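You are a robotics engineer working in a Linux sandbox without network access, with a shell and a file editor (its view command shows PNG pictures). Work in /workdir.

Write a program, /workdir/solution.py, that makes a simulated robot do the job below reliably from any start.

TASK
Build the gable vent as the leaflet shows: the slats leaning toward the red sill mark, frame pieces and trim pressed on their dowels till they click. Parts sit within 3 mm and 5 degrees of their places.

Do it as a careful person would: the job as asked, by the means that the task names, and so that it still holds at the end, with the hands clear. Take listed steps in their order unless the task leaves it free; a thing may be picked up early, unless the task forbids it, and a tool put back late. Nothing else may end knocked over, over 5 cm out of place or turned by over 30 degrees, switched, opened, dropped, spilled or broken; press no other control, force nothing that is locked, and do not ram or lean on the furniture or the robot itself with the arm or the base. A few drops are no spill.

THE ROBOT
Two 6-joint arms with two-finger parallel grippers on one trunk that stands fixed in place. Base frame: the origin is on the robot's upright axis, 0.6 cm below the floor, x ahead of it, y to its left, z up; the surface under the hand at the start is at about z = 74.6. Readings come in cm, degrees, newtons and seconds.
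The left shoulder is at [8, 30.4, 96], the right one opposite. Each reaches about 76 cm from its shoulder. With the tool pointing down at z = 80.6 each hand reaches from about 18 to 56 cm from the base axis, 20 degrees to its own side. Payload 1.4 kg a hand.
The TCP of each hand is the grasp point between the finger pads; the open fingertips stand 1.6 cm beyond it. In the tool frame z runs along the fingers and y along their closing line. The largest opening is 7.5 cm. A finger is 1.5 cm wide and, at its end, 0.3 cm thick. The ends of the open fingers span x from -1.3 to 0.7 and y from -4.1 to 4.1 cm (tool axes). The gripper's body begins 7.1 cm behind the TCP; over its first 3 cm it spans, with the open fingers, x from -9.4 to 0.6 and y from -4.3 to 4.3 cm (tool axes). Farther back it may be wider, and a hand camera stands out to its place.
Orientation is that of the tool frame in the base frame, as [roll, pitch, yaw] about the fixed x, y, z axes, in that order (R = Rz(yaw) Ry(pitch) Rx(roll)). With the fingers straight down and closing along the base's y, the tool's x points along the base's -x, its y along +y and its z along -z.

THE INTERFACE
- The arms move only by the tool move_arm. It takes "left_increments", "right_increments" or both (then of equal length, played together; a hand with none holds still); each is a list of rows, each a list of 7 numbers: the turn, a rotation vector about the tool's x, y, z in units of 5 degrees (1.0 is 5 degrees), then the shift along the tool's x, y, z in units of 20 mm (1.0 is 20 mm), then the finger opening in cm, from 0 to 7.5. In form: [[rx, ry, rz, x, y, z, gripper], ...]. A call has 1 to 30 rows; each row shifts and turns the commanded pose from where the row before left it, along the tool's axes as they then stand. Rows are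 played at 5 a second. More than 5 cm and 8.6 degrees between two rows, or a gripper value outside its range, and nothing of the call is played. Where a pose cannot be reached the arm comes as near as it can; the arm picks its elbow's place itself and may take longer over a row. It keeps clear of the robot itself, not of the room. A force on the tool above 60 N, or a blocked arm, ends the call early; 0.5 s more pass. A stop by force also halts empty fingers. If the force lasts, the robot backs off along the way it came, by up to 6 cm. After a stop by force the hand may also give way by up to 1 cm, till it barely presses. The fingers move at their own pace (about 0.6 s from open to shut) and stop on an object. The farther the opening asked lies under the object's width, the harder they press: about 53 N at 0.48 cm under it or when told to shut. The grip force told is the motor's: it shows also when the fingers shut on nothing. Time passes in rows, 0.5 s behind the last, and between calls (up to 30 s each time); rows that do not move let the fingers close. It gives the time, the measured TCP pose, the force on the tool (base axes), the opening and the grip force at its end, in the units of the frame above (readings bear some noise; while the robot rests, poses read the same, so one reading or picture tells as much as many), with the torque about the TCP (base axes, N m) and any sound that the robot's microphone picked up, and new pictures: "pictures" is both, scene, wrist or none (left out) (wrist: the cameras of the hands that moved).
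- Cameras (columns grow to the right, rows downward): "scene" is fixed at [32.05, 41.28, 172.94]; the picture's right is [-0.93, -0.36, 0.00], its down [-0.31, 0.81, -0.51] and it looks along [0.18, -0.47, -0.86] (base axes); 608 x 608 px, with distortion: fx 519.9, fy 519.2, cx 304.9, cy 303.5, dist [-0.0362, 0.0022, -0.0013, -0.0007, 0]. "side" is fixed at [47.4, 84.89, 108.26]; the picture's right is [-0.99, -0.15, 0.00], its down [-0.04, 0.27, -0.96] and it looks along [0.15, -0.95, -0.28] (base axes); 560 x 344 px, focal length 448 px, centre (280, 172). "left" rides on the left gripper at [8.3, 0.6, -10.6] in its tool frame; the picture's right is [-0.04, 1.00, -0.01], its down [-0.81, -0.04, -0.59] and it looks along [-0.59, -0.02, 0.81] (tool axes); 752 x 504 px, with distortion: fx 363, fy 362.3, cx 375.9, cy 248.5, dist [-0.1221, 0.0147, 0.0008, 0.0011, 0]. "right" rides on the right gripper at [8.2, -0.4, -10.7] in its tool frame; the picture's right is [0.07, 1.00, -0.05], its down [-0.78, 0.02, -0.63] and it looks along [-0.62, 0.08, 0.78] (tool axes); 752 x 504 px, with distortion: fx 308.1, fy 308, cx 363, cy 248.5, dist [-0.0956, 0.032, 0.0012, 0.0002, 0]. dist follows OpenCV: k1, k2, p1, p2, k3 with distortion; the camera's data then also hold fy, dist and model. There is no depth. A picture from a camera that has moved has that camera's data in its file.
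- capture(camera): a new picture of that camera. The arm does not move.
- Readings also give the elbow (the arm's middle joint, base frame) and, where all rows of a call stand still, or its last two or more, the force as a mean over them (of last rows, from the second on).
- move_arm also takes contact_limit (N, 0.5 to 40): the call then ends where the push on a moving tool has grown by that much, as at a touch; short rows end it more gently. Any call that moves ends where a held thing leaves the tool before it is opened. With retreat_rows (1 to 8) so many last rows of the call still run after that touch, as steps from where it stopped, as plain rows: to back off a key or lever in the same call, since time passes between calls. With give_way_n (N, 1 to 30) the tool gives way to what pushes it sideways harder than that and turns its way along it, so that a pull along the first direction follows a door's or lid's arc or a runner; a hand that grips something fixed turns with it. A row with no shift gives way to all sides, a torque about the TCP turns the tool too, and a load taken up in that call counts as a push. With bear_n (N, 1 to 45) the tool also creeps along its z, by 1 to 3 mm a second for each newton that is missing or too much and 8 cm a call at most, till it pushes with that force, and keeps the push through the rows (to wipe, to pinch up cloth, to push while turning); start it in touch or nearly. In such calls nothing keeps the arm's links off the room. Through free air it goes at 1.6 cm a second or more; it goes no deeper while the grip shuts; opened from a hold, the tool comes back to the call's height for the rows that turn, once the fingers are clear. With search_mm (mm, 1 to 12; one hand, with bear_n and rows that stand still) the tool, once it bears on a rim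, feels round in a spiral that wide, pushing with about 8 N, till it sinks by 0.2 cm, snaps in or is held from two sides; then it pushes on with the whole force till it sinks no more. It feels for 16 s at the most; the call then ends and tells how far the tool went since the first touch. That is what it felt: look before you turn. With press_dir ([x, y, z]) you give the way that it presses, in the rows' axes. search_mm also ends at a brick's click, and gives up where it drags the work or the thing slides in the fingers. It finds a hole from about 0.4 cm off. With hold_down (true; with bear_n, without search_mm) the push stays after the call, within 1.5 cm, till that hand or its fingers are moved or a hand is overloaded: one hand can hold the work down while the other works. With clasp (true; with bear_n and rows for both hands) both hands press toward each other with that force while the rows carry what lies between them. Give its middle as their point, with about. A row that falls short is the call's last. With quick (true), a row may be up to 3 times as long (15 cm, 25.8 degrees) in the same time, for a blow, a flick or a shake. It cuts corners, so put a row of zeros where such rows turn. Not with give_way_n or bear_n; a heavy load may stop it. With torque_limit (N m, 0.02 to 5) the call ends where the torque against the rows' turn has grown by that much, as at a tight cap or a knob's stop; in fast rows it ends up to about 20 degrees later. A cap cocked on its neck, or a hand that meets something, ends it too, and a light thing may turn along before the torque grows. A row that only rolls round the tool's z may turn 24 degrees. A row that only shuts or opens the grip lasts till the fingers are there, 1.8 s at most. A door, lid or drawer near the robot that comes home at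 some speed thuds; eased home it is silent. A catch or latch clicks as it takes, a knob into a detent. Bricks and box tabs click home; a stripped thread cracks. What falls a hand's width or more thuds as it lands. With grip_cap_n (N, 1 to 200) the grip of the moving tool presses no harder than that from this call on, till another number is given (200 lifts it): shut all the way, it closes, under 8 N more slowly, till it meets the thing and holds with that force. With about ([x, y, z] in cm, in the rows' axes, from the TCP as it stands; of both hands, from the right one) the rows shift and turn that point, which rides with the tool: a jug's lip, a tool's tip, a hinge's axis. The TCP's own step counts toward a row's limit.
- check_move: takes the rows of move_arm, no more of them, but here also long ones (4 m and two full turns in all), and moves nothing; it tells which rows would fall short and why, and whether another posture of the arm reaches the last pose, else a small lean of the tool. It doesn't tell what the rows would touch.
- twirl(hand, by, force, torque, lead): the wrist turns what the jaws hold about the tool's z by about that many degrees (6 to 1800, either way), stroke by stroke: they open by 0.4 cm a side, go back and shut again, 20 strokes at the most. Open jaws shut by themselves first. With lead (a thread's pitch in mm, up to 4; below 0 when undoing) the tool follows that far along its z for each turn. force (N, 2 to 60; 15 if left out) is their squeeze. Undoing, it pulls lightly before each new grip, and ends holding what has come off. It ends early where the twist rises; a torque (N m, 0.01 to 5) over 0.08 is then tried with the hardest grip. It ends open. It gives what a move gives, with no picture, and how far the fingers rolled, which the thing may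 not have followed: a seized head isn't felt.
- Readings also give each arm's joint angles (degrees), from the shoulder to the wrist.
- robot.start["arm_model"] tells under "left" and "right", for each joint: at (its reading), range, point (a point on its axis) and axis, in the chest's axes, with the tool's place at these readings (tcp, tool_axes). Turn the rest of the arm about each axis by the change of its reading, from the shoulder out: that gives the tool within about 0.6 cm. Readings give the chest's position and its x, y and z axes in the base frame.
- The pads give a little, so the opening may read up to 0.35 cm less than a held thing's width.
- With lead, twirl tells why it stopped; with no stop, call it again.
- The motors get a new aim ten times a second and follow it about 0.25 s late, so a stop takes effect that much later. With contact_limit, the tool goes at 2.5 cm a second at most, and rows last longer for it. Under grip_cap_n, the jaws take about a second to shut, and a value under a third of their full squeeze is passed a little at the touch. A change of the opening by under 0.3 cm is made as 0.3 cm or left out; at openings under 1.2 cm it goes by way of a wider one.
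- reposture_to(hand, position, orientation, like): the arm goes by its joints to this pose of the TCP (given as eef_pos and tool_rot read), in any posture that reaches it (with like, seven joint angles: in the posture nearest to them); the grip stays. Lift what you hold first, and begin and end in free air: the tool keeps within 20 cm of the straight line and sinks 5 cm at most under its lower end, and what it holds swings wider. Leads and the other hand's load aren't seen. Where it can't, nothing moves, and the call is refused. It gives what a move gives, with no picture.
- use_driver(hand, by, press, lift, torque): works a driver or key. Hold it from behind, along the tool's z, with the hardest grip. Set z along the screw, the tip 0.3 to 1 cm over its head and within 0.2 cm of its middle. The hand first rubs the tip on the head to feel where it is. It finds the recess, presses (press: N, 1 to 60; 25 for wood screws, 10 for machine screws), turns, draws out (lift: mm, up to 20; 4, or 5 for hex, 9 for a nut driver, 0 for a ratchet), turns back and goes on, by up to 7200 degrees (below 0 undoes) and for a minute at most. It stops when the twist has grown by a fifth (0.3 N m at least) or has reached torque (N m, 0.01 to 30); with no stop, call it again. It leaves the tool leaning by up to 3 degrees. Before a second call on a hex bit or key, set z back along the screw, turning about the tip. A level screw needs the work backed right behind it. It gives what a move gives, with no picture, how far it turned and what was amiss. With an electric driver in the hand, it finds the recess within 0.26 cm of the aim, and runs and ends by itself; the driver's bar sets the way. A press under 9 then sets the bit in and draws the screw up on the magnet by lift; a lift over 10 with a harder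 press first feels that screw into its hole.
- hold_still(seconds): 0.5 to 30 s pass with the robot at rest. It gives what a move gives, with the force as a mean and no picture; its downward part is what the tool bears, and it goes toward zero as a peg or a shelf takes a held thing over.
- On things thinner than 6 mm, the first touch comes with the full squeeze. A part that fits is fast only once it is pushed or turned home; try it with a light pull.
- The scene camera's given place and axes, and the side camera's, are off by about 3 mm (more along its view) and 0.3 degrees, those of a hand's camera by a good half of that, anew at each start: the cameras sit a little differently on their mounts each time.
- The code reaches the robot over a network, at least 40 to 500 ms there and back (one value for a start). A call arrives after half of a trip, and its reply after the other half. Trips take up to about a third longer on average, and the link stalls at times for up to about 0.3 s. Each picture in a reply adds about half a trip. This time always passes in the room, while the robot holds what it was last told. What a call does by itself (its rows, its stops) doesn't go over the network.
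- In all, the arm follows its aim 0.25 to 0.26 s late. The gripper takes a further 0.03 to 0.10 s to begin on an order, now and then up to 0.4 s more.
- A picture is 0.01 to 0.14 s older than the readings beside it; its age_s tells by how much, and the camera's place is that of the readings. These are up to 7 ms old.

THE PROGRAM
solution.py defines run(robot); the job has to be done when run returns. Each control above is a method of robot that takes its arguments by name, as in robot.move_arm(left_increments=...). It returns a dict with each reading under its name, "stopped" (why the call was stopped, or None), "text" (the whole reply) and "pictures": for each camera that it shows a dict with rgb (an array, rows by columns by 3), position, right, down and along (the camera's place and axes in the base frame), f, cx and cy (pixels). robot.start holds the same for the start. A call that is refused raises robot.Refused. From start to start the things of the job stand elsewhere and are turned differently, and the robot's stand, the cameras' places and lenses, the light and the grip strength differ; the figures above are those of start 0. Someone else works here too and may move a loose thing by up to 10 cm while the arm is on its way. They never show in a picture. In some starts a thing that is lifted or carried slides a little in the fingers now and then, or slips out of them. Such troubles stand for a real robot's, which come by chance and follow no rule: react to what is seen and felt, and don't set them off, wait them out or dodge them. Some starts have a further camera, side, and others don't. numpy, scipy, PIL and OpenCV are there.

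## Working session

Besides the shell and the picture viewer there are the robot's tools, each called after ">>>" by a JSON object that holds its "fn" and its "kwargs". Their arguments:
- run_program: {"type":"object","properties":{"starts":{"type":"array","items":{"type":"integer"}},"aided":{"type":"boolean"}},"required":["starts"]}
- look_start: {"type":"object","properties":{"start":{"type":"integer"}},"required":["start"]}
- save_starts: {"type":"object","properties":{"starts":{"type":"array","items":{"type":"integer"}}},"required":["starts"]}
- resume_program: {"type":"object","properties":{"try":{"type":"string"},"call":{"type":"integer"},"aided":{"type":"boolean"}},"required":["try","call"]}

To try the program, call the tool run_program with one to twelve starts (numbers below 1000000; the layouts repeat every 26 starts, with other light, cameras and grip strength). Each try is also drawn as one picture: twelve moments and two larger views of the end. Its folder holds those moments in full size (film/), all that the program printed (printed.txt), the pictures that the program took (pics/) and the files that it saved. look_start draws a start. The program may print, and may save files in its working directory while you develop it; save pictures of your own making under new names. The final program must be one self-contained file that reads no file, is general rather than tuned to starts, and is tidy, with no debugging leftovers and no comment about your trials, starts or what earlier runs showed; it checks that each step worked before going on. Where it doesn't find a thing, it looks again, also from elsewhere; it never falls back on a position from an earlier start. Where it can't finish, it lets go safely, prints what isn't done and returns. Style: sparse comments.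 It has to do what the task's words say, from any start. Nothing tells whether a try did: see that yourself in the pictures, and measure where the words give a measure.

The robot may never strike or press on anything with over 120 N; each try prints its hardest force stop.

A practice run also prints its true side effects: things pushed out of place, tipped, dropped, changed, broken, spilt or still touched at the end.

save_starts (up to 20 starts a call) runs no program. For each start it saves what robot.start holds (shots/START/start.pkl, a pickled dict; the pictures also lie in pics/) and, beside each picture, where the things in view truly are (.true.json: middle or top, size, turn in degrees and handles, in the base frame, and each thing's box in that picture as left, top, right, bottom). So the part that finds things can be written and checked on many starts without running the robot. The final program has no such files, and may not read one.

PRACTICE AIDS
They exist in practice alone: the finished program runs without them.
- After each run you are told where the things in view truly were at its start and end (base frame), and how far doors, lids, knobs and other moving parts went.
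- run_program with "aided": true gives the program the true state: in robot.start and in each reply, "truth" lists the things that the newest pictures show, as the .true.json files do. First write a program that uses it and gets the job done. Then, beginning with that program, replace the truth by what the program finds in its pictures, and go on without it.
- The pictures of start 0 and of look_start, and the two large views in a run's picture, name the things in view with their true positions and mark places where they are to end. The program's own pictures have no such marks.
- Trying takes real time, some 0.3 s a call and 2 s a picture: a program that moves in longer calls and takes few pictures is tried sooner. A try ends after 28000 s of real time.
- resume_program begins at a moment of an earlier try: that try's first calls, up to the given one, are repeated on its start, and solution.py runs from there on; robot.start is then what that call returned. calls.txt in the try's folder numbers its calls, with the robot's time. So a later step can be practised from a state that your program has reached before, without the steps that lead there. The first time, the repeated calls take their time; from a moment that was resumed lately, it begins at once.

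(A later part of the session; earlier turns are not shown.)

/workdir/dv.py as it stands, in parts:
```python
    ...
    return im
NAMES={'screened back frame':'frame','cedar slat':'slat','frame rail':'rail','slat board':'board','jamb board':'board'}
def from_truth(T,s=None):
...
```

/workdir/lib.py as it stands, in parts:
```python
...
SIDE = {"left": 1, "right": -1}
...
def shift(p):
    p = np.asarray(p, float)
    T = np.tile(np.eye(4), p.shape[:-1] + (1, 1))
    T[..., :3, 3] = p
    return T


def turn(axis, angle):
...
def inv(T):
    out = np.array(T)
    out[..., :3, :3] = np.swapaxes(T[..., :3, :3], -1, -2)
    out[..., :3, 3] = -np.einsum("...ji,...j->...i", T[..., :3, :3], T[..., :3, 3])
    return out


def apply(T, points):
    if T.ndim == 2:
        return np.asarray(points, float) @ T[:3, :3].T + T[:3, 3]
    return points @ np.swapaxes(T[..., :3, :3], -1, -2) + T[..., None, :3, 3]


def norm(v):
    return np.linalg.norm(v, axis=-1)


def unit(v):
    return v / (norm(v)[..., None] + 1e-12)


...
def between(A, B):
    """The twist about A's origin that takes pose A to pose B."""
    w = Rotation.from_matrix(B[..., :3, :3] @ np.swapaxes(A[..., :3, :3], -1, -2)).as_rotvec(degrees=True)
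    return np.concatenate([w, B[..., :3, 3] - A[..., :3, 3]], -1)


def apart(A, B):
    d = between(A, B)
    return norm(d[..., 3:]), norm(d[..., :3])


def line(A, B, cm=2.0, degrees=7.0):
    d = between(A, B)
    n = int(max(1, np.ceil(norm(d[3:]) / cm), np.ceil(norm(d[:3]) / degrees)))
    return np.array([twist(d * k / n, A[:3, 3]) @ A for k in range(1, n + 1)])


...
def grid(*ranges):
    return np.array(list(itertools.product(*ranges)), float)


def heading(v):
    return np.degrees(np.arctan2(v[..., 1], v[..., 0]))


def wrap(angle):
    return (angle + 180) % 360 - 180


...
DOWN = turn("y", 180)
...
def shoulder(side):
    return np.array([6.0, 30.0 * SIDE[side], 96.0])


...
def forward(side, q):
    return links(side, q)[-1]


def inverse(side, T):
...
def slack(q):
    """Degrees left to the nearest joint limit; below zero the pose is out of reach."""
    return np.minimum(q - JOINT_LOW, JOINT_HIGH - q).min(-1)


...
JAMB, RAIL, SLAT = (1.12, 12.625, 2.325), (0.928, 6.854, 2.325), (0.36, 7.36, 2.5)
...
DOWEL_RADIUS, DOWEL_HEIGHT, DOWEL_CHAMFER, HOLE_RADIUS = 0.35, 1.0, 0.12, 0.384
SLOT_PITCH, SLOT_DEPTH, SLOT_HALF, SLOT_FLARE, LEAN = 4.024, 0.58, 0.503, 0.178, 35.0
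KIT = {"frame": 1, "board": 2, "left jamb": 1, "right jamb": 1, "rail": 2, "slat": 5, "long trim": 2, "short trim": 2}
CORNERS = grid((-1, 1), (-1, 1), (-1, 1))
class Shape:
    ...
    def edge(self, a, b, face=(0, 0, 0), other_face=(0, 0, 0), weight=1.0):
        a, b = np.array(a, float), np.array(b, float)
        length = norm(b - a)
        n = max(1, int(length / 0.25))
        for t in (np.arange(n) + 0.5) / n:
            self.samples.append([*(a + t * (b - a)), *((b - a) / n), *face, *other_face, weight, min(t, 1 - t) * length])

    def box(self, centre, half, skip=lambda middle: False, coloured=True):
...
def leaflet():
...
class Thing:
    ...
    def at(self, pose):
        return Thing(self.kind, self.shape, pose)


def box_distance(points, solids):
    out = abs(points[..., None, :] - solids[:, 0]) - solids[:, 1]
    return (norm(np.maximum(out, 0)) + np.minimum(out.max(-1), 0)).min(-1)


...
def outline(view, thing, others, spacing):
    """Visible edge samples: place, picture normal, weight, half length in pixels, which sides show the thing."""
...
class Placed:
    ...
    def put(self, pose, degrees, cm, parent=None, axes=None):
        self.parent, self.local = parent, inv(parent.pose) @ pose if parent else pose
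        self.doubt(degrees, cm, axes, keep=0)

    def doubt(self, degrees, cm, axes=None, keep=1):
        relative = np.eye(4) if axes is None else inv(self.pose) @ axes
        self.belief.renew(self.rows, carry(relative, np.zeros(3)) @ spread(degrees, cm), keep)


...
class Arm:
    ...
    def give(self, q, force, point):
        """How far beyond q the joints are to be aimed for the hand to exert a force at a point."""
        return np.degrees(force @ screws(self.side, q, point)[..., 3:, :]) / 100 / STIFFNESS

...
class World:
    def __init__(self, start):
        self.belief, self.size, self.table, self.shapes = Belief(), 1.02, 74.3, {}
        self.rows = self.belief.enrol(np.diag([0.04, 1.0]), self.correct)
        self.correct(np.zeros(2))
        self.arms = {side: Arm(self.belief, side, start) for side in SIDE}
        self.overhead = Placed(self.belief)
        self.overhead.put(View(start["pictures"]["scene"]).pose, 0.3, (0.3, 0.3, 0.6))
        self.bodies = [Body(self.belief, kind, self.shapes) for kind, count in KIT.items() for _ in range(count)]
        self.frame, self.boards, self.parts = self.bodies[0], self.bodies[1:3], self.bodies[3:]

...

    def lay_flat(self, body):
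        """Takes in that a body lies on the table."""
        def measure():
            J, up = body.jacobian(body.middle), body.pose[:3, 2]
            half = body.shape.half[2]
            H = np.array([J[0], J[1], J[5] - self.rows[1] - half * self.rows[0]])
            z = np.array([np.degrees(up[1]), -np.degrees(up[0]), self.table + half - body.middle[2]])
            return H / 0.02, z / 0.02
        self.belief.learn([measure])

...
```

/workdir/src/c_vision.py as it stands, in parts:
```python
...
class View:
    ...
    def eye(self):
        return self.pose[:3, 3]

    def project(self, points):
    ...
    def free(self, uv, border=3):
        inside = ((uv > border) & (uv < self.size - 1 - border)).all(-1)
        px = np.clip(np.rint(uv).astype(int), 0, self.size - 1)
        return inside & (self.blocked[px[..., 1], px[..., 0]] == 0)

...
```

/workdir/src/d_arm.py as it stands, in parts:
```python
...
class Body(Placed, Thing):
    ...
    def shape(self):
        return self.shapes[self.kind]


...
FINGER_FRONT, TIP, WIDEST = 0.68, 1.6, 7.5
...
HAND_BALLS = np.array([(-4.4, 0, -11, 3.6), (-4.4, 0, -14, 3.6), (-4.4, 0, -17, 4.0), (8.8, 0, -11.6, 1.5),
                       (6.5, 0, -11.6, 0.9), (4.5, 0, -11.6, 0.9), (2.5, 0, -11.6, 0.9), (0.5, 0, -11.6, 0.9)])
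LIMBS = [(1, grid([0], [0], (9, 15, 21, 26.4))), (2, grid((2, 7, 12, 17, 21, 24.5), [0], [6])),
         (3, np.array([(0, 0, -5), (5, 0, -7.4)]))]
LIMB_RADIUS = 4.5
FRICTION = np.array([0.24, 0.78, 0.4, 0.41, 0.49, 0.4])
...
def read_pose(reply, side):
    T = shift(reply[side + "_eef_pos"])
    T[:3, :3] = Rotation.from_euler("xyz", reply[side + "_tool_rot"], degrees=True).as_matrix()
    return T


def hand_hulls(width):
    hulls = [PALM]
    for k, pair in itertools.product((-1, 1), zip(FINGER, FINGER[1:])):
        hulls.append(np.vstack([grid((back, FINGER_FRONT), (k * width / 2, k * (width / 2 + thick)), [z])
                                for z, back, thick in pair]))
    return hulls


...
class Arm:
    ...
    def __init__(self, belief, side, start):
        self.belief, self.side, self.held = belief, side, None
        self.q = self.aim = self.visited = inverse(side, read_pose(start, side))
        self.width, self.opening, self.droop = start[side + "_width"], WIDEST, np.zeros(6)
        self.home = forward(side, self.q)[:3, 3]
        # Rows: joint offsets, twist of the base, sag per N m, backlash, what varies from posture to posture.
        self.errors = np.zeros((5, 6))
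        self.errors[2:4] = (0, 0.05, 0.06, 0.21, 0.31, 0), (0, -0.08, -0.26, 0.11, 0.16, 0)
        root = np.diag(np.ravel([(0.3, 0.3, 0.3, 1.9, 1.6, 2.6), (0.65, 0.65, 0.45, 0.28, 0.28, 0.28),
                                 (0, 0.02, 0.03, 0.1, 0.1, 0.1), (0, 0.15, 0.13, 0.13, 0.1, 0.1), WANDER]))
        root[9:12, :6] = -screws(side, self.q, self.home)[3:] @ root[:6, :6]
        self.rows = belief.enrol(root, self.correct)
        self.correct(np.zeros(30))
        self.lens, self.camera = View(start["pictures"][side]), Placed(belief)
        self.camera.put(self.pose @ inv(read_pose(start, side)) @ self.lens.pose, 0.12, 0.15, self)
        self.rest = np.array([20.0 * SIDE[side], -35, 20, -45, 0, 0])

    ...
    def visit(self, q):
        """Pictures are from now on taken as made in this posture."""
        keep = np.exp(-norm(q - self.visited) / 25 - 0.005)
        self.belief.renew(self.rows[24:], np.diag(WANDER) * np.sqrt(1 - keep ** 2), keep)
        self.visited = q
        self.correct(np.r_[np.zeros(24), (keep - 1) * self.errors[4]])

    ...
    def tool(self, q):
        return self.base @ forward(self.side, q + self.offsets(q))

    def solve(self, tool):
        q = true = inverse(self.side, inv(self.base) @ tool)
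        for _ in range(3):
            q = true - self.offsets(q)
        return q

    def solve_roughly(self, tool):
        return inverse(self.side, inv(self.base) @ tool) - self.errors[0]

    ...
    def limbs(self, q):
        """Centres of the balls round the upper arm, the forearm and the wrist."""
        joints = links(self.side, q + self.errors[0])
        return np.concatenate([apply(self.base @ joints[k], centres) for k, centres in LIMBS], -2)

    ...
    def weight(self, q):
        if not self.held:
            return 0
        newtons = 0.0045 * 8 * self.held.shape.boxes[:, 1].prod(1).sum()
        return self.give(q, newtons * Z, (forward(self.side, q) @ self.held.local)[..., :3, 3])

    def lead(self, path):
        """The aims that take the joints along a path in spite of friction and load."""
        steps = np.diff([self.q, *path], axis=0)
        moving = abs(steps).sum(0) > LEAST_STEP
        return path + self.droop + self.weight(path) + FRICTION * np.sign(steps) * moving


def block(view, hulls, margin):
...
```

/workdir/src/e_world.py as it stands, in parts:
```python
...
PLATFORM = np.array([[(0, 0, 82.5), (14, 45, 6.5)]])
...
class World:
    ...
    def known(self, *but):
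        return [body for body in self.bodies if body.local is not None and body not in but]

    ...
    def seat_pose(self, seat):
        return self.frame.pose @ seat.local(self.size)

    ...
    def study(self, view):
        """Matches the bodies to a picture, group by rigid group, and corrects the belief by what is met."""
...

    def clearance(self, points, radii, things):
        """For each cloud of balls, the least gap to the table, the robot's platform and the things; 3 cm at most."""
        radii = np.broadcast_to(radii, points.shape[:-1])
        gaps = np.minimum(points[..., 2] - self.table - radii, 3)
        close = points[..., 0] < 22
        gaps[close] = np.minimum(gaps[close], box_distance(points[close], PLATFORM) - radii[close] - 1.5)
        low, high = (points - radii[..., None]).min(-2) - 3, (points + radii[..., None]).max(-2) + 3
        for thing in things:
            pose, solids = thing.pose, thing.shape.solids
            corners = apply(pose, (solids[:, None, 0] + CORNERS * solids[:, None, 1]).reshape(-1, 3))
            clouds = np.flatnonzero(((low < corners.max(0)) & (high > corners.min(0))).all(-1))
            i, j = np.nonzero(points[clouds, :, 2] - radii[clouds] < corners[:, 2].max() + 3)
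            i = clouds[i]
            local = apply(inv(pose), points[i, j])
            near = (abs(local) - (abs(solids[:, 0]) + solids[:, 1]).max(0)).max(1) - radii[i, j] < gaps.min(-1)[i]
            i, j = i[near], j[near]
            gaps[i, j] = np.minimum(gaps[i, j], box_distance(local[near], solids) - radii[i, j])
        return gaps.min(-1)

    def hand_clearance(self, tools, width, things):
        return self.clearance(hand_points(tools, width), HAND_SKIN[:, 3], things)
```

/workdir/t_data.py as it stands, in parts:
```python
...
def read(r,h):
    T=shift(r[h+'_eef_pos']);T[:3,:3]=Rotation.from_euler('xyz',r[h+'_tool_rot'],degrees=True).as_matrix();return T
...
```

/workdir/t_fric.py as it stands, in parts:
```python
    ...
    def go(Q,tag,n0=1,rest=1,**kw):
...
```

```bash
cd /workdir && cat > src/g_plan.py <<'EOF'
# ---------------------------------------------------------------- planning

NO = 40.0  # a cost from here on means that it can't be done
RANDOM = np.random.default_rng(0)
# A grasp's figures: which way round, place along the part, tilt, depth, gap beside the part, skew in yaw and in roll.
WAY, ALONG, TILT, DEPTH, GAP, YAW, ROLL = range(7)
FINGER_BALLS = [(0, 1.1, 0.65), (0, 0, 0.7), (-1.3, 0, 0.7), (-0.2, -1.5, 0.9), (-1.5, -1.5, 0.9), (-2.8, -1.5, 0.9),
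                (-0.6, -3.3, 1.3), (-2.4, -3.3, 1.3), (-4.2, -3.3, 1.3), (-1.1, -5.5, 1.8), (-4.3, -5.5, 1.8),
                (-7.5, -5.5, 1.8)]
ROUGH_HAND = np.array([(x, k * (r - 0.45), z, r, k) for x, z, r in FINGER_BALLS for k in (-1, 1)]
                      + [(x, y, -7.8, 2.3, 0) for x, y in grid((-7.8, -4.4, -1), (-3.4, 0, 3.4))]
                      + [(*ball, 0) for ball in HAND_BALLS])
ROUGH_RADII = np.r_[ROUGH_HAND[:, 3], np.full(sum(len(c) for _, c in LIMBS), LIMB_RADIUS)]


def search(cheap, dear, low, high, count=3000, share=250, rounds=3, first=None, fixed=0):
    """Random search in a box. `dear` is only added for the samples that `cheap` ranks best. Best come first."""
    low, high = np.array(low, float), np.array(high, float)
    x = RANDOM.uniform(low, high, (count, len(low)))
    x = first(x) if first else x
    found, costs = x[:0], np.zeros(0)
    for k in range(rounds + 1):
        cost = cheap(x)
        best = np.argsort(cost + RANDOM.uniform(0, 6 if k == 0 else 20, len(x)))[:share]
        found, costs = np.vstack([found, x[best]]), np.r_[costs, cost[best] + dear(x[best])]
        order = np.argsort(costs)
        found, costs = found[order], costs[order]
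        x = np.repeat(found[:20], share // 12, 0)
        steps = RANDOM.normal(size=x.shape) * (high - low) * 0.12 / 2 ** k * (RANDOM.random(x.shape) < 0.6)
        x[:, fixed:] = np.clip(x + steps, low, high)[:, fixed:]
    return found, costs


def shortage(value, least, weight):
    """A cost that grows as a margin shrinks, and forbids what is under the least."""
    return np.where(value > least, weight / np.maximum(value, least), NO + weight / least + 2 * (least - value) / weight)


def strain(q):
    return shortage(slack(q), 2, 8) + (q[..., 4] / 70) ** 4


def crowding(gaps, weight=0.3):
    return (shortage(gaps, 0.06, weight) - weight / 3).sum(-1)


def rough_hand(tools, width):
    return apply(tools, ROUGH_HAND[:, :3] + np.multiply.outer(width, ROUGH_HAND[:, 4:] * Y) / 2)


def rough_arm(arm, q, width):
    return np.concatenate([rough_hand(arm.base @ forward(arm.side, q + arm.errors[0]), width), arm.limbs(q)], -2)


def ball_gap(a, b):
    square = (a * a).sum(-1)[..., None] + (b * b).sum(-1)[..., None, :] - 2 * a @ np.swapaxes(b, -1, -2)
    return (np.sqrt(np.maximum(square, 0)) - ROUGH_RADII[:a.shape[-2], None] - ROUGH_RADII[:b.shape[-2]]).min((-1, -2))


class Handle:
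    """A bar to be gripped across its x from the side of its z; `pose` places it in its part."""

    def __init__(self, pose, half, weight=1.0):
        self.pose, self.half, self.weight = pose, half, weight

    @classmethod
    def facing(cls, part, direction):
        pose = max(turn("y", (0, 90, 180, 270)), key=lambda T: T[:3, 2] @ direction)
        return cls(pose, abs(pose[:3, :3].T @ part.shape.half), part.shape.half.prod() / 30)

    def bounds(self, skew):
        high = np.array([1, self.half[1] - 1.2, 68, min(2 * self.half[2] - 0.1, 3.4), 1.3, 42 * skew, 30 * skew])
        low = -high
        low[[DEPTH, GAP]] = 0.35, 0.3
        return low, high

    def tools(self, x, skew=1):
        return (self.pose @ shift(x[:, [ALONG]] * Y + (self.half[2] - x[:, [DEPTH]]) * Z) @ turn("z", skew * x[:, YAW])
                @ turn("y", skew * x[:, ROLL]) @ turn("x", x[:, TILT]) @ turn("z", np.where(x[:, WAY] > 0, 90, -90))
                @ DOWN @ shift(-TIP * Z))

    def opening(self, x):
        yaw, roll = np.radians(abs(x[:, [YAW, ROLL]])).T
        return 2 * (self.half[0] / np.cos(yaw) + (0.8 + x[:, DEPTH]) * np.tan(yaw) + x[:, DEPTH] * np.sin(roll) + x[:, GAP])

    def insecurity(self, x):
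        bite = x[:, DEPTH] - self.half[0] * np.radians(abs(x[:, ROLL]))
        skew = abs(x[:, YAW]) / 9 + abs(x[:, ROLL]) / 5 * max(self.half[0], 1)
        return (shortage(bite, 0.3, 1.5) * (1 + self.weight * (x[:, ALONG] / 4) ** 2) + skew + (x[:, TILT] / 60) ** 2
                + NO * (self.opening(x) > WIDEST))


def mostly_straight(x):
    x[:, [YAW, ROLL]] *= RANDOM.random((len(x), 2)) < 0.45
    return x


def varied(x, costs, count):
    """The best grasp of each sort."""
    sorts = np.c_[x[:, WAY] > 0, np.rint(x[:, ALONG] / 1.2), np.rint(x[:, TILT] / 18)]
    index = np.sort(np.unique(sorts, axis=0, return_index=True)[1])
    return index[costs[index] < NO][:count]


class Grasp:
    def __init__(self, arm, handle, x, cost):
        self.arm, self.cost, self.width, self.up = arm, cost, 2 * handle.half[0], handle.pose[:3, 2]
        self.tool, self.squared = handle.tools(x[None])[0], handle.tools(x[None], 0)[0]
        self.opening, self.depth = min(handle.opening(x[None])[0], WIDEST), x[DEPTH] / np.cos(np.radians(x[TILT]))


class Planner:
    def __init__(self, world):
        self.world = world

    def picks(self, arm, part, handle, more_cheap=lambda x: 0, more_dear=lambda x: 0, skew=1):
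        pose, things = part.pose, self.world.known()

        def cheap(x):
            tools = pose @ handle.tools(x)
            reach = np.maximum(*(strain(arm.solve_roughly(tools @ shift(-back * Z))) for back in (0, 5)))
            return handle.insecurity(x) + reach + more_cheap(x)

        def dear(x):
            return crowding(self.world.hand_clearance(pose @ handle.tools(x), handle.opening(x), things)) + more_dear(x)

        return search(cheap, dear, *handle.bounds(skew), count=6000, first=mostly_straight)

    def seatings(self, arm, part, seat, grips):
        """For grips in the part's axes: the cost of reaching the seat the better way round, and the part's pose there."""
        poses = self.world.seat_pose(seat) @ part.shape.flips[:2]
        tools = poses[:, None] @ grips
        cost = np.maximum(*(strain(arm.solve_roughly(shift(up * poses[0, :3, 2]) @ tools)) for up in (-1.5, 7)))
        pad = apply(grips, [[0, 0, 0.6]])[:, 0]
        tilt = np.degrees(np.arccos(np.clip(-grips[:, 2, 2], -1, 1)))
        awkward = (tilt / 35) ** 2 + (pad[:, 1] / part.shape.half[1] * 4) ** 2 + NO * (abs(grips[:, 0, 1]) < 0.98)
        return cost.min(0) + awkward, cost.argmin(0)

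    def room_at_seat(self, part, seat, grips, flips):
        """The cost of the hand's room at the seat, and how far above it a slat is better let go."""
        heights = np.array((0, 0.7, 1.4) if part.kind == "slat" else (0,))
        tools = [self.world.seat_pose(seat) @ shift(up * Z) @ part.shape.flips[flips] @ grips for up in heights]
        width, things = 2 * part.shape.half[0] + 0.7, self.world.known(part)
        cost = np.array([crowding(self.world.hand_clearance(t, width, things)) for t in tools]) + heights[:, None]
        return cost.min(0), heights[cost.argmin(0)]

    def seating_cost(self, arm, part, seat, handle):
        def cheap(x):
            return self.seatings(arm, part, seat, handle.tools(x, 0))[0]

        def dear(x):
            grips = handle.tools(x, 0)
            return self.room_at_seat(part, seat, grips, self.seatings(arm, part, seat, grips)[1])[0]
        return cheap, dear

    def first_grasp(self, part, seat):
        """The best way to take a part up, be it carried straight to its seat or handed over."""
        handle, options = Handle.facing(part, part.pose[2, :3]), []
        arms = [a for a in self.world.arms.values() if norm((part.middle - shoulder(a.side))[:2]) < 66 + part.shape.half[1]]
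        for arm in arms if handle.pose[2, 2] > 0.9 else ():
            x, costs = self.picks(arm, part, handle, *self.seating_cost(arm, part, seat, handle))
            options.append(Grasp(arm, handle, x[0], costs[0]))
        for arm in arms if min([o.cost for o in options], default=NO) > 13 else ():
            x, costs = self.picks(arm, part, handle)
            index = varied(x, costs, 50)
            if len(index):
                k, _, taking = self.handover(arm, part, seat, handle.tools(x[index], 0), 2 * handle.half[0], costs[index])
                options.append(Grasp(arm, handle, x[index[k]], min(taking.cost + 2, costs[index[k]] / 4 + 0.7 * NO)))
        return min(options, key=lambda o: o.cost, default=None)

    def handover(self, giver, part, seat, grips, width, grip_costs):
        """Which of the giver's grips, the part's pose between the hands, and the other hand's grasp."""
        world, taker, handle = self.world, self.world.other(giver), Handle.facing(part, Z)
        reach, room = self.seating_cost(taker, part, seat, handle)
        low, high = handle.bounds(0)
        low[GAP] = high[GAP] = 1.0
        x, costs = search(lambda x: handle.insecurity(x) + np.minimum(reach(x), 15), room, low, high, share=500, rounds=0)
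        index = varied(x, np.minimum(costs, NO - 1), 70)
        x, costs, takes = x[index], costs[index], handle.tools(x[index])
        hands = rough_hand(takes, handle.opening(x))
        pairs = np.array([shortage(ball_gap(hand, hands), 0.9, 4) for hand in rough_hand(grips, width)])
        pairs += np.add.outer(grip_costs, costs)
        first, second = np.unravel_index(np.argsort(pairs, axis=None)[:120], pairs.shape)
        wrists = [apply(T, [[-4.4, 0, -22]])[:, 0] for T in (grips[first], takes[second])]
        left = unit(wrists[0] - wrists[1]) * SIDE[giver.side]
        ahead = unit(np.cross(left, wrists[0] + wrists[1]))
        level = shift(0 * left)
        level[:, :3, :3] = np.stack([ahead, left, np.cross(ahead, left)], 1)

        def unpack(y):
            k = y[:, 0].astype(int)
            poses = shift(y[:, 1:4]) @ turn("z", y[:, 4]) @ turn("x", y[:, 5]) @ turn("y", y[:, 6]) @ level[k]
            return k, poses, giver.solve_roughly(poses @ grips[first[k]]), taker.solve_roughly(poses @ takes[second[k]])

        def cheap(y):
            k, poses, giving, taking = unpack(y)
            backed = [arm.solve_roughly(poses @ grip @ shift(-6 * Z))
                      for arm, grip in ((giver, grips[first[k]]), (taker, takes[second[k]]))]
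            return (pairs[first[k], second[k]] + sum(map(strain, (giving, taking, *backed))) + (y[:, 3] - world.table) / 15)

        def dear(y):
            _, poses, giving, taking = unpack(y)
            arms, things = [rough_arm(giver, giving, width), rough_arm(taker, taking, 5)], world.known(part)
            gaps = [world.clearance(balls, ROUGH_RADII + 1.5, things) for balls in arms]
            gaps.append(world.clearance(apply(poses, part.shape.hull), 1.5, things))
            return sum(crowding(g.min(1, keepdims=True), 1) for g in gaps) + shortage(ball_gap(*arms), 0.8, 1)

        y, cost = search(cheap, dear, (0, 26, -16, world.table + 8, -45, -45, -100),
                         (len(first) - 1e-6, 52, 16, world.table + 28, 45, 45, 25), count=8000, share=150, fixed=1)
        (k,), (pose,) = unpack(y[:1])[:2]
        return first[k], pose, Grasp(taker, handle, x[second[k]], cost[0])

    def path_gaps(self, arm, q, width):
        """Along postures: the least gap to the surroundings, and to the other arm."""
        world, other = self.world, self.world.other(arm)
        things = [body for body in world.known() if body is not arm.held and (not arm.held or body.parent is not arm.held)]
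        balls, others = rough_arm(arm, q, width), rough_arm(other, other.q, other.width)
        gaps, between_arms = world.clearance(balls, ROUGH_RADII, things).min(1), ball_gap(balls, others)
        if arm.held:
            poses = arm.tool(q) @ arm.held.local
            gaps = np.minimum(gaps, world.clearance(apply(poses, arm.held.shape.hull), 0, things).min(1))
            load = box_distance(apply(inv(poses), others), arm.held.shape.boxes) - ROUGH_RADII
            between_arms = np.minimum(between_arms, load.min(1))
        return gaps, between_arms

    def route(self, arm, goal, width):
        """Postures to pass on the way to a goal, and whether that way is safe."""
        ends = np.array([arm.q, goal])
        tools = arm.tool(ends)
        end_gaps = np.minimum(*self.path_gaps(arm, ends, width))

        def danger(stops):
            q = np.vstack([joint_steps(arm.side, a, b, 2.0, 7.0) for a, b in zip([arm.q, *stops], stops)])
            from_ends = norm(rough_hand(arm.tool(q), 0)[:, None] - rough_hand(tools, 0)).max(-1)
            wanted = np.minimum((end_gaps - 0.3 + 0.12 * from_ends).min(1), 2.5)
            return (wanted - np.minimum(*self.path_gaps(arm, q, width))).max()

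        count = 400
        steps = RANDOM.uniform((-6, -5, -1), (4, 5, 14), (count, 2, 3)) * RANDOM.choice((0, 0.5, 1), (count, 2, 1))
        vias = arm.solve(shift(steps) @ tools @ shift(-norm(steps)[..., None] * RANDOM.random((count, 2, 1)) * Z))
        high = (arm.q + goal) / 2 + RANDOM.uniform((-15, -40, -15, -25, -20, -20), (15, 0, 15, 15, 20, 20), (count, 6))
        ways = [[a, *([m] if k % 2 else []), b, goal] for k, ((a, b), m) in enumerate(zip(vias, high))]
        ways = [way for way in ways if slack(np.array(way)).min() > min(1, slack(ends).min() - 0.5)]
        ways.sort(key=lambda way: norm(np.diff([arm.q, *way], axis=0) * (1, 1, 1, 0.5, 0.5, 0.3)).sum())
        best = np.inf, [goal]
        for way in [[goal]] + ways[::4]:
            best = min(best, (danger(way), way), key=lambda pair: pair[0])
            if best[0] <= 0:
                break
        return best[1], best[0] < 0.3

    def viewpoint(self, arm, points, normals, others, seen=0):
        """A posture from which the hand's camera best adds to what is `seen` of points with these normals."""
        world, lens, middle = self.world, arm.lens, points.mean(0)
        lens.pose, things = np.eye(4), world.known(arm.held)
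        upward = np.degrees(np.arctan(0.2 * lens.size[1] / lens.focal[1]))

        def unpack(x):
            eyes = shift(middle) @ turn("z", x[:, 0]) @ turn("y", 90 + x[:, 1]) @ shift(-x[:, [2]] * Z)
            cameras = eyes @ turn("z", x[:, 3]) @ turn("x", x[:, 4] - upward) @ turn("y", x[:, 5])
            return cameras, arm.solve_roughly(cameras @ inv(arm.camera.local))

        def sharpness(cameras, hidden=False):
            rays = cameras[:, None, :3, 3] - points
            gain = lens.free(lens.project(apply(inv(cameras), points)), 15) * 25 / np.maximum(norm(rays), 17)
            gain = gain * np.maximum((unit(rays) * normals).sum(-1), 0) ** 2
            if hidden:
                offsets = others - points[:, None]
                along = np.clip(np.einsum("pbk,npk->npb", offsets, unit(rays)), 0, norm(rays)[..., None])
                gain = gain * ((offsets ** 2).sum(-1) - along ** 2 > ROUGH_RADII ** 2).all(-1)
            return np.maximum(gain, seen)

        def blindness(gain):
            return 30 * (1 - np.sqrt(gain).mean(1))

        def cheap(x):
            cameras, q = unpack(x)
            cost = strain(q) + 30 + abs(q - arm.q).max(1) / 120
            cost[cost < 45] += blindness(sharpness(cameras[cost < 45])) - 30
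            return cost

        def dear(x):
            cameras, q = unpack(x)
            balls = rough_arm(arm, q, WIDEST)
            return (blindness(sharpness(cameras, True)) - blindness(sharpness(cameras)) + shortage(ball_gap(balls, others), 4, 8)
                    + crowding(world.clearance(balls, ROUGH_RADII + 2.5, things).min(1, keepdims=True))
                    + shortage((balls[..., 2] - ROUGH_RADII).min(1) - world.table - 8, 0.1, 0.3))

        x, costs = search(cheap, dear, (-180, 15, 15, -180, -12, -25), (180, 90, 48, 180, 12, 25), count=9000, share=100)
        cameras, q = unpack(x[:1])
        return (q[0], sharpness(cameras, True)[0]) if costs[0] < NO else (None, seen)


def joint_steps(side, a, b, cm, degrees):
    """Postures from a to b, so close that the tool moves no more than this between two."""
    count = 1
    while True:
        q = np.linspace(a, b, count + 1)
        poses = forward(side, q)
        far, turned = apart(poses[:-1], poses[1:])
        excess = max(far.max() / cm, turned.max() / degrees, abs(b - a).max() / count / degrees / 1.3)
        if excess <= 1:
            return q[1:]
        count = int(count * excess) + 1


EOF
python3 - <<'EOF'
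s=open('/workdir/src/e_world.py').read()
a=s.index('    def clearance(');b=s.index('    def hand_clearance')
s=s[:a]+'''    def clearance(self, points, radii, things):
        """For each cloud of balls, its gap to the table or the robot's platform, then to each thing; 3 cm at most."""
        radii = np.broadcast_to(radii, points.shape[:-1])
        gaps = np.full((len(points), len(things) + 1), 3.0)
        floor, close = np.minimum(points[..., 2] - self.table - radii, 3), points[..., 0] < 24
        floor[close] = np.minimum(floor[close], box_distance(points[close], PLATFORM) - radii[close] - 1.5)
        gaps[:, 0] = floor.min(1)
        low, high = (points - radii[..., None]).min(1) - 3, (points + radii[..., None]).max(1) + 3
        for k, thing in enumerate(things, 1):
            pose, solids = thing.pose, thing.shape.solids
            corners = apply(pose, (solids[:, None, 0] + CORNERS * solids[:, None, 1]).reshape(-1, 3))
            clouds = np.flatnonzero(((low < corners.max(0)) & (high > corners.min(0))).all(1))
            i, j = np.nonzero(points[clouds, :, 2] - radii[clouds] < corners[:, 2].max() + 3)
            i = clouds[i]
            local = apply(inv(pose), points[i, j])
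            near = (abs(local) - (abs(solids[:, 0]) + solids[:, 1]).max(0)).max(1) - radii[i, j] < 3
            np.minimum.at(gaps[:, k], i[near], box_distance(local[near], solids) - radii[i, j][near])
        return gaps

'''+s[b:]
open('/workdir/src/e_world.py','w').write(s)
s=open('/workdir/src/d_arm.py').read()
s=s.replace('''        self.rest = np''','''        block(self.lens, [apply(read_pose(start, side), hull) for hull in hand_hulls(WIDEST)], 8)
        self.rest = np''')
open('/workdir/src/d_arm.py','w').write(s)
EOF
cat > src/h_motion.py <<'EOF'
# ---------------------------------------------------------------- moving and looking


class Mishap(Exception):
    """A step didn't go as planned."""


class Rig:
    def __init__(self, robot):
        self.robot, self.world = robot, World(robot.start)
        self.planner, self.arms = Planner(self.world), self.world.arms
        self.reply, self.sounds = robot.start, ""

    def take(self, reply):
        self.reply = reply
        self.sounds += " ".join(str(value) for key, value in reply.items() if "sound" in key or "heard" in key)
        for side, arm in self.arms.items():
            arm.q, arm.width = inverse(side, read_pose(reply, side)), reply[side + "_width"]
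            arm.visit(arm.q)

    def play(self, arm, aims, rest=1, **options):
        """Sends the arm's aim through these postures, one row each unless a step is too long for that."""
        aims = [arm.aim, *aims]
        aims = np.vstack([arm.aim, *(joint_steps(arm.side, a, b, 4.8, 8.4) for a, b in zip(aims, aims[1:])),
                          *[aims[-1]] * rest])
        poses = forward(arm.side, aims)
        steps = between(np.eye(4), inv(poses[:-1]) @ poses[1:]) / (5, 5, 5, 2, 2, 2)
        rows = np.c_[steps.round(7), np.full(len(steps), arm.opening)].tolist()
        for k in range(0, len(rows), 30):
            self.take(self.robot.move_arm(**{arm.side + "_increments": rows[k:k + 30]}, **options))
            arm.aim = aims[:k + 31][-1]
            if self.reply["stopped"]:
                arm.aim, arm.droop = arm.q, np.zeros(6)
                raise Mishap(f"the {arm.side} arm was stopped: {self.reply['stopped']}")

    def follow(self, arm, path, rest=1):
        """Moves through free air, and learns from where the joints come to rest."""
        path = np.array(path)
        aims, expected = arm.lead(path), arm.q
        for centre in aims - arm.droop - arm.weight(path):
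            expected = np.clip(expected, centre - FRICTION, centre + FRICTION)
        self.play(arm, aims, rest)
        arm.droop = np.clip(arm.droop + 0.5 * np.clip(expected - arm.q, -2, 2), -4, 4)

    def travel(self, arm, goal):
        width = arm.width if arm.held else max(arm.width, arm.opening)
        stops, safe = self.planner.route(arm, goal, width)
        other = self.world.other(arm)
        if not safe and not other.held and abs(other.q - other.rest).max() > 5:
            self.go_through(other, self.planner.route(other, other.rest, other.width)[0])
            stops, safe = self.planner.route(arm, goal, width)
        if not safe:
            raise Mishap(f"no free way for the {arm.side} arm")
        self.go_through(arm, stops)

    def go_through(self, arm, stops):
        path = []
        for a, b in zip([arm.q, *stops], stops):
            if abs(b - a).max() > 0.3 or b is stops[-1]:
                near = b + (a - b) * min(0.5, 2.5 / (abs(b - a).max() + 1e-9))
                path += [*joint_steps(arm.side, a, near, 3.2, 7), (near + b) / 2, b]
        self.follow(arm, path)

    def glide(self, arm, tool, cm=1.0, rest=1):
        path = arm.solve(line(arm.pose, tool, cm, 4))
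        if slack(path).min() < min(-1, slack(arm.q) - 1):
            raise Mishap(f"out of the {arm.side} arm's reach")
        self.follow(arm, path, rest)

    def settle(self, arm, tool, tolerance, points=((0, 0, TIP),), loose=np.zeros(3), tries=6):
        """Corrects till the points, in tool axes, are where they should be; along `loose` it matters less."""
        for left in range(tries, -1, -1):
            off = apply(arm.pose, points) - apply(tool, points)
            error = norm(off - 0.6 * np.outer(off @ loose, loose)).max()
            if error < tolerance or not left:
                return error
            self.glide(arm, tool)

    def grip(self, arm, opening):
        arm.opening = float(np.clip(opening, 0, WIDEST))
        self.play(arm, [], 2)

    def look(self, *cameras):
        self.take(self.robot.hold_still(seconds=0.5))
        views = [self.world.view(name, self.robot.capture(camera=name)["pictures"][name]) for name in cameras]
        for view in views:
            self.world.study(view)
        return views

    def park(self, *arms):
        for arm in arms or self.arms.values():
            if abs(arm.q - arm.rest).max() > 5:
                self.travel(arm, arm.rest)

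    def watch(self, arm, points, normals, seen=0):
        other = self.world.other(arm)
        q, seen = self.planner.viewpoint(arm, points, normals, rough_arm(other, other.q, other.width), seen)
        if q is not None:
            arm.opening = WIDEST
            self.travel(arm, q)
        return seen


EOF
grep -rh -i "sound\|click\|thud" runs/*/printed.txt runs/*/calls.txt | head -5; head -c 600 runs/010_start0/calls.txt
```

```text
1 3.4 s move_arm
2 4.6 s move_arm
3 5.9 s move_arm
4 7.1 s move_arm
5 8.3 s move_arm
6 9.5 s move_arm
7 10.5 s move_arm
8 11.8 s move_arm
9 13.1 s move_arm
10 14.3 s move_arm
11 15.6 s move_arm
12 16.8 s move_arm
13 17.8 s move_arm
14 19.1 s move_arm
15 20.3 s move_arm
16 21.5 s move_arm
17 22.7 s move_arm
18 23.9 s move_arm
19 24.9 s move_arm
20 26.2 s move_arm
21 27.6 s move_arm
22 29.0 s move_arm
23 30.2 s move_arm
24 31.4 s move_arm
25 32.5 s move_arm
26 33.7 s move_arm
27 34.9 s move_arm
28 36.1 s move_arm
29 37.3 s move_arm
30 38.5 s move_arm
31 39.6 s move_arm
32 40.8 s move_arm
33 42.0
```

```bash
cd /workdir && python3 - <<'EOF'
s=open('/workdir/src/g_plan.py').read()
s=s.replace('''    def path_gaps(self''','''    def side_room(self, part, poses, height=0):
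        """How far a level part's outline stays from everything that reaches above this height."""
        points = np.vstack([apply(b.pose, b.shape.hull) for b in self.world.known(part) if b.parent is None])
        points = points[points[:, 2] > self.world.table + height - 1]
        points = points[np.unique(np.rint(points[:, :2] / 0.8), axis=0, return_index=True)[1]]
        out = abs(apply(inv(poses), points)[..., :2]) - part.shape.half[:2]
        return out.max(-1).min(-1, initial=4)

    def spot_cost(self, poses, steps):
        """How hard it is to reach the seats with the frame at these poses."""
        world, total = self.world, 0
        x = np.zeros((18, 7))
        x[:, [WAY, TILT, DEPTH]] = grid((-1, 1), range(-48, 49, 12), [1])
        for seats in steps:
            for seat in (seats[0], seats[-1]):
                parts = [p for p in world.known() if p.kind == seat.kind]
                grips = seat.local(world.size) @ Handle(np.eye(4), world.shapes[seat.kind].half).tools(x)
                costs = []
                for arm in world.arms.values():
                    far_side = sum(p.middle[1] * SIDE[arm.side] for p in parts) < 0
                    costs.append((strain(arm.solve_roughly(poses[:, None] @ grips)) + (x[:, TILT] / 35) ** 2).min(1) + 3 * far_side)
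                total = total + np.min(costs, 0) * len(seats) / 4
        return total

    def spots(self, steps):
        world = self.world

        def unpack(x):
            return shift(np.c_[x[:, :2], np.full(len(x), world.table + world.frame.shape.half[2])]) @ turn("z", x[:, 2])

        def cheap(x):
            poses = unpack(x)
            on_table = world.inland(apply(poses, world.frame.shape.dowels)).min(1)
            return shortage(self.side_room(world.frame, poses), 0.5, 3) + shortage(on_table, 1.5, 3) + abs(x[:, 0] - 42) / 10

        x, costs = search(cheap, lambda x: self.spot_cost(unpack(x), steps), (34, -22, -270), (62, 22, 90), 12000, 400, 2)
        return unpack(x), costs

    def frame_move(self, steps):
        """A grasp on the frame and its way to a better spot, if there is one."""
        world, frame = self.world, self.world.frame
        spots, costs = self.spots(steps)
        now = self.spot_cost(frame.pose[None], steps)[0] + 3
        sorts = np.rint(np.c_[spots[:, :2, 3] / 2, heading(spots[:, :2, 0]) / 8])
        index = np.sort(np.unique(sorts, axis=0, return_index=True)[1])
        index = index[costs[index] < now - 2.5][:200]
        spots, costs, options = spots[index], costs[index], []
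        for k, arm in itertools.product(range(1, 5), world.arms.values()) if len(index) else ():
            (centre, half), crosswise = frame.shape.boxes[k], k % 2 == 0
            handle = Handle(shift(centre) @ turn("z", 90 * crosswise), half[[1, 0, 2]] if crosswise else half, 3)
            x, grasp_costs = self.picks(arm, frame, handle, skew=0)
            for i in varied(x, grasp_costs, 25):
                grasp = Grasp(arm, handle, x[i], grasp_costs[i])
                total = costs + grasp.cost / 2 + strain(arm.solve_roughly(spots @ grasp.tool))
                options += [(total[j], grasp, spots[j]) for j in np.argsort(total)[:12] if total[j] - costs[j] < NO]
        best = np.inf, None, None
        for cost, grasp, spot in sorted(options, key=lambda o: o[0])[:300]:
            for height in (1.0, 2.5, 8.0):
                if cost + height / 2 < best[0]:
                    way = self.frame_way(grasp, spot, height)
                    best = best if way is None else (cost + height / 2, grasp, way)
        return best[1:]

    def frame_way(self, grasp, spot, height):
        frame, share = self.world.frame, np.linspace(0, 1, 16)
        short = wrap(heading(spot[:2, 0]) - heading(frame.pose[:2, 0]))
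        for angle, power in itertools.product((short, short - 360 * np.sign(short)), (1, 0.4, 2.5)):
            places = frame.middle + share[:, None] * (spot[:3, 3] - frame.middle) + height * Z
            way = shift(places) @ turn("z", heading(frame.pose[:2, 0]) + angle * share ** power)
            if slack(grasp.arm.solve_roughly(way @ grasp.tool)).min() < 2:
                continue
            room = self.side_room(frame, way, height)
            hand = self.world.hand_clearance(way @ grasp.tool, grasp.opening, self.world.known(frame))
            if room.min() > min(room[0] - 0.2, room[-1] - 0.2, 1.5) and hand.min() > 0.8:
                return way
        return None

    def path_gaps(self''')
open('/workdir/src/g_plan.py','w').write(s)
s=open('/workdir/src/e_world.py').read()
s=s.replace('''    def lay_flat(self''','''    def inland(self, points):
        """How far points lie behind the table's near edge."""
        return points[..., :2] @ self.edge[:2] - self.edge[2]

    def lay_flat(self''')
s=s.replace('''        self.frame, self.boards''','''        self.edge = None
        self.frame, self.boards''')
open('/workdir/src/e_world.py','w').write(s)
EOF
cat > src/j_job.py <<'EOF'
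# ---------------------------------------------------------------- the job

SLANTS = unit(np.array([(-1, 0, 1.5), (0, 1, 1.5), (0, -1, 1.5), (1, 0, 1.5)]))


def from_all_sides(points):
    return np.repeat(points, len(SLANTS), 0), np.tile(SLANTS, (len(points), 1))


class Job(Rig):
    def __init__(self, robot):
        super().__init__(robot)
        self.steps = leaflet()

    def met(self, part, views):
        seen = np.array([view.met[part] for view in views if part in view.met]).reshape(-1, 2)
        return seen[:, 0] @ seen[:, 1] / (seen[:, 1].sum() + 5)

    def close_on(self, part, grasp):
        """Takes hold of a part that lies free or is held out by the other hand."""
        arm, giver = grasp.arm, part.parent if isinstance(part.parent, Arm) else None
        cameras = [arm.side] + ([giver.side] if giver else [])

        def tool(back):
            return part.pose @ grasp.tool @ shift(-back * Z)

        arm.opening = grasp.opening
        self.travel(arm, arm.solve(tool(grasp.depth + 3.5)))
        part.doubt(0.4, 0.08)
        if self.met(part, self.look(*cameras)) < 0.36:
            raise Mishap(f"the {part.kind} isn't where it was")
        self.glide(arm, tool(grasp.depth + 0.7))
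        self.settle(arm, tool(grasp.depth + 0.7), 0.13, loose=arm.pose[:3, 2], tries=3)
        self.glide(arm, tool(0), 0.7)
        if self.settle(arm, tool(0), 0.15, tries=2) > 0.6:
            self.glide(arm, tool(grasp.depth + 3.5))
            raise Mishap(f"the fingers didn't get round the {part.kind}")
        pose = part.pose
        self.grip(arm, 0)
        if not -0.5 < arm.width - grasp.width < 1.5:
            self.grip(arm, grasp.opening)
            self.glide(arm, tool(grasp.depth + 3.5))
            raise Mishap(f"missed the {part.kind}")
        skew = apart(grasp.tool, grasp.squared)[1]
        offset = (inv(arm.pose) @ pose @ grasp.tool)[:3, 3] * (1, 0, 1)
        part.put(arm.pose @ shift(offset) @ inv(grasp.squared), np.array((0.7, 2, 0.7)) + skew / 4,
                 np.array((0.15, 0.1, 0.15)) + skew / 60, arm, arm.pose)
        arm.held = part
        if giver:
            giver.held = None
            self.grip(giver, giver.width + 2.5)
            self.withdraw(giver, -giver.pose[:3, 2], 6)

    def withdraw(self, arm, direction, distance):
        """Moves straight out, then bends toward the shoulder as far as the reach demands."""
        home = unit((shoulder(arm.side) - arm.pose[:3, 3]) * (1, 1, 0))
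        share = np.linspace(0, 1, int(distance / 1.2) + 3)[1:, None]
        paths = [arm.solve(shift(part * distance * (share * direction + share ** 2 * bend * home)) @ arm.pose)
                 for part in (1, 0.6, 0.3) for bend in (0, 0.2, 0.5, 1)]
        self.follow(arm, next((p for p in paths if slack(p).min() > min(0, slack(arm.q) - 1)), paths[-1]))

    def lift(self, arm):
        self.withdraw(arm, Z, 7)

    def bring_frame(self):
        frame = self.world.frame
        for _ in range(4):
            grasp, way = self.planner.frame_move(self.steps)
            if grasp is None:
                return
            arm = grasp.arm
            self.close_on(frame, grasp)
            goal = shift((self.world.table + frame.shape.half[2] - way[-1, 2, 3]) * Z) @ way[-1]
            stops = [frame.pose, *way, goal]
            self.follow(arm, arm.solve(np.vstack([line(a, b, 1.2, 4) for a, b in zip(stops, stops[1:])]) @ inv(frame.local)))
            self.grip(arm, grasp.opening)
            arm.held = None
            frame.put(goal, (0.02, 0.02, 3), (0.7, 0.7, 0.02))
            self.withdraw(arm, unit(Z - arm.pose[:3, 2]), 9)
            self.look(arm.side)

    def pass_over(self, giver, seat):
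        part = giver.held
        _, pose, grasp = self.planner.handover(giver, part, seat, inv(part.local)[None], giver.width, np.zeros(1))
        if grasp.cost >= NO:
            raise Mishap(f"no way to hand the {part.kind} over")
        self.travel(giver, giver.solve(pose @ inv(part.local)))
        part.doubt((0.5, 3, 0.5), (0.2, 0.05, 0.2), giver.pose)
        self.look(giver.side)
        self.close_on(part, grasp)
        return grasp.arm

    def fetch(self, part, seat):
        grasp = self.planner.first_grasp(part, seat)
        if grasp is None or grasp.cost >= NO:
            raise Mishap(f"no grasp on the {part.kind}")
        arm = grasp.arm
        self.close_on(part, grasp)
        self.lift(arm)
        for _ in range(3):
            if self.planner.seatings(arm, part, seat, inv(part.local)[None])[0][0] < 14:
                break
            self.look(arm.side)
            arm = self.pass_over(arm, seat)
        return arm

    def mount(self, arm, seat):
        world, part, helper = self.world, arm.held, self.world.other(arm)
        half, grip = part.shape.half, inv(part.local)[None]
        flips = self.planner.seatings(arm, part, seat, grip)[1]
        early = self.planner.room_at_seat(part, seat, grip, flips)[1][0]
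        up = world.seat_pose(seat)[:3, 2]
        lean = np.radians(LEAN)
        entry = world.size * (JAMB[2] / np.cos(lean) + SLAT[2] + SLAT[0] * np.tan(lean) if part.kind == "slat" else DOWEL_HEIGHT)
        ends = np.array([(0, -0.75, -1), (0, 0.75, -1)]) * half

        def goal(height):
            return world.seat_pose(seat) @ shift(height * Z) @ part.shape.flips[flips[0]]

        def tool(height):
            return goal(height) @ inv(part.local)

        self.travel(arm, arm.solve(tool(entry + 2.5)))
        spots = grid((-1, 1), (-1, -0.5, 0.5, 1), (-1, 1))
        self.watch(helper, apply(goal(entry), spots * half), unit(spots * (1, 0.2, 0) @ goal(0)[:3, :3].T + 0.8 * Z))
        part.doubt((0.3, 2.5, 0.3), (0.2, 0.03, 0.2), arm.pose)
        world.frame.doubt((0, 0, 0.3), (0.1, 0.1, 0))
        self.look(arm.side, helper.side)
        self.glide(arm, tool(entry + 0.45))
        for _ in range(2):
            self.settle(arm, tool(entry + 0.45), 0.07, apply(part.local, ends), up)
            self.look(arm.side, helper.side)
        self.settle(arm, tool(entry + 0.45), 0.06, apply(part.local, ends), up)
        self.insert(arm, seat, goal, entry, early, ends)


EOF
cat > dev.py <<'EOF'
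import pickle,time,os
np.set_printoptions(precision=2,suppress=True,linewidth=200)
LOG=open('log.txt','w');DEPTH_=[0];CALLS=[0];T0=time.time()
def log(*a): print(f'{CALLS[0]:3d}'+' '*DEPTH_[0],*a,file=LOG,flush=True)
def brief(a):
    if isinstance(a,Arm): return a.side[0].upper()
    if isinstance(a,Body): return f'{a.kind}@{np.round(a.middle).astype(int) if a.local is not None else None}'
    if isinstance(a,Seat): return '>'+a.name
    if isinstance(a,Grasp): return f'G({a.arm.side[0]} c{a.cost:.1f} {a.x.round(1)})'
    if isinstance(a,(float,np.floating)): return f'{a:.2f}'
    if isinstance(a,(bool,np.bool_,str)): return str(a)
    if isinstance(a,tuple): return ' '.join(map(brief,a))
    return ''
def trace(cls,*names):
    for n in names:
        if not hasattr(cls,n): continue
        def w(self,*a,_f=getattr(cls,n),_n=n,**k):
            if cls is Job: log(_n,brief(a))
            DEPTH_[0]+=1;t=time.process_time()
            try: r=_f(self,*a,**k)
            except Mishap as e:
                if not hasattr(e,'told'): log('MISHAP',e);e.told=1
                raise
            finally: DEPTH_[0]-=1
            if cls is not Job: log(_n,brief(a),'->',brief(r),f'{time.process_time()-t:.1f}s')
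            return r
        setattr(cls,n,w)
_gi=Grasp.__init__
def gi(self,arm,handle,x,cost): _gi(self,arm,handle,x,cost);self.x=x
Grasp.__init__=gi
def overlay(v,things):
    im=v.rgb[...,::-1].copy();cv2.drawContours(im,cv2.findContours(v.blocked,1,1)[0],-1,(120,0,0),1)
    for t in things:
        col={'left jamb':(255,0,0),'right jamb':(0,0,255),'rail':(255,0,255),'slat':(0,255,0),'frame':(255,255,0),'board':(0,255,255)}.get(t.kind,(255,100,0))
        for p in v.project(outline(v,t,[o for o in things if o is not t],6)[0]): cv2.circle(im,tuple(np.rint(p*16).astype(int).tolist()),9,col,-1,cv2.LINE_AA,4)
    return im
_st=World.study;os.makedirs('ov',exist_ok=True)
def st(self,v):
    p0=v.camera.pose;b0={b:inv(p0)@b.pose for b in self.known()};_st(self,v);n=v.arm.side[0] if v.arm else 's'
    log('see',n,' '.join(f'{b.kind[:2]}{q*100:.0f}/{c:.0f}' for b,(q,c) in v.met.items() if c>60 or q<.45 or isinstance(b.parent,Arm)),*[f'hand{between(np.eye(4),inv(b0[b])@inv(v.pose)@b.pose)}' for b in v.met if isinstance(b.parent,Arm)])
    cv2.imwrite(f'ov/{CALLS[0]:03d}{n}.jpg',overlay(v,[b.at(b.pose) for b in self.known()]));return v
World.study=st
class Spy:
    def __init__(s,robot): s.r=robot;s.start=robot.start;s.Refused=robot.Refused;s.truth=robot.start.get('truth');s.keys=set(robot.start)|{'left_mean force','right_mean force'}
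    def __getattr__(s,n):
        if n[0]=='_': raise AttributeError(n)
        def f(**k):
            r=getattr(s.r,n)(**k);CALLS[0]+=1
            if n=='capture': s.truth=r.get('truth')
            for key in r:
                if key not in s.keys or key=='stopped' and r[key]: log('!!',key,':',str(r[key])[:200])
            return r
        return f
trace(Planner,'first_grasp','frame_move')
trace(Job,*[n for n in vars(Job) if n[0]!='_' and n not in('met','withdraw','lift')])
def true_of(job,kind,near):
    N={'screened back frame':'frame','cedar slat':'slat','frame rail':'rail'}
    T=[t for t in job.robot.truth or [] if N.get(t['name'],t['name'])==kind]
    t=min(T,key=lambda t:norm(np.array(t['centre'])-near),default=None)
    return t and (t['centre'],t['yaw'],t['tilt'])
def checkpoint(job,name):
    r,job.robot=job.robot,None;pickle.dump(job,open(f'ck_{CALLS[0]}.pkl','wb'));job.robot=r;log('CHECKPOINT',name)
def stub_survey(job):
    import sys;sys.path.insert(0,'/workdir');import dv
    w=job.world;job.park();job.robot.capture(camera='scene')
    for t in dv.from_truth(job.robot.truth)[0]:
        b=[b for b in w.bodies if b.kind==t.kind and b.local is None][0];b.put(t.pose,(.5+t.tilt,.5+t.tilt,.5),.06)
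    for b in [w.frame]+w.boards: w.lay_flat(b)
    c=np.vstack([apply(b.pose,CORNERS*b.shape.half) for b in w.boards]);w.edge=np.array([1,0,c[:,0].min()-1])
    job.look('scene')
    for a in job.arms.values():
        seen=0
        for k in range(2):
            seen=job.watch(a,*from_all_sides(grid(range(30,72,8),np.arange(-6,50,8)*SIDE[a.side]-4,[77])),seen);job.look(a.side)
        job.park(a)
EOF
cat > t_a.py <<'EOF'
def insert(self,arm,seat,goal,entry,early,ends):
    part=arm.held;w=self.world;up=goal(0)[:3,2];helper=w.other(arm)
    def say(t): log(t,apply(inv(goal(0))@part.pose,ends)[0]-ends[0],apply(inv(goal(0))@part.pose,ends)[1]-ends[1],self.reply[arm.side+'_contact_force'])
    tool=lambda h:goal(h)@inv(part.local)
    say('above')
    self.glide(arm,tool(entry-1.0),.3);say('in');self.look(arm.side,helper.side);say('seen')
    if part.kind=='slat':
        self.glide(arm,tool(early+.1),.6);say('down')
    else:
        for f in (5,12,20,28,36):
            q=arm.solve(tool(0));self.sounds=''
            self.play(arm,np.linspace(arm.aim,q+arm.droop+arm.give(q,-f*up,part.middle),4)[1:],2);say(f'press {f}')
            if 'click' in self.reply['text']: log([l for l in self.reply['text'].split('\n') if 'click' in l])
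        self.play(arm,np.linspace(arm.aim,q+arm.droop,4)[1:],1)
    self.look(arm.side,helper.side);say('seen')
    self.grip(arm,arm.width+.9);arm.held=None;part.put(part.pose,1,.15,w.frame);w.frame.doubt((0,0,.5),(.2,.2,0))
    self.withdraw(arm,up,6);self.look(arm.side,helper.side);say('end');log('truth',true_of(self,part.kind,part.middle),true_of(self,'frame',part.middle))
    seat.part=part
Job.insert=insert
def run(robot):
    job=Job(Spy(robot));stub_survey(job);w=job.world
    job.bring_frame();log('frame',w.frame.middle,true_of(job,'frame',0))
    for seats in job.steps:
        for seat in seats:
            part=min((p for p in w.parts if p.kind==seat.kind and p.parent is None),key=lambda p:p.middle[0])
            job.mount(job.fetch(part,seat),seat)
    job.park()
EOF
cat > build.py <<'EOF'
import glob,sys
src=''.join(open(f).read() for f in sorted(glob.glob('/workdir/src/*.py')))
open('/workdir/lib.py','w').write(src)
if len(sys.argv)>1:
    open('/workdir/solution.py','w').write(src.rstrip()+'\n' if sys.argv[1]=='final' else src+''.join(open(f).read() for f in sys.argv[1:]))
EOF
python3 build.py dev.py t_a.py
```

```text
(no output)
```

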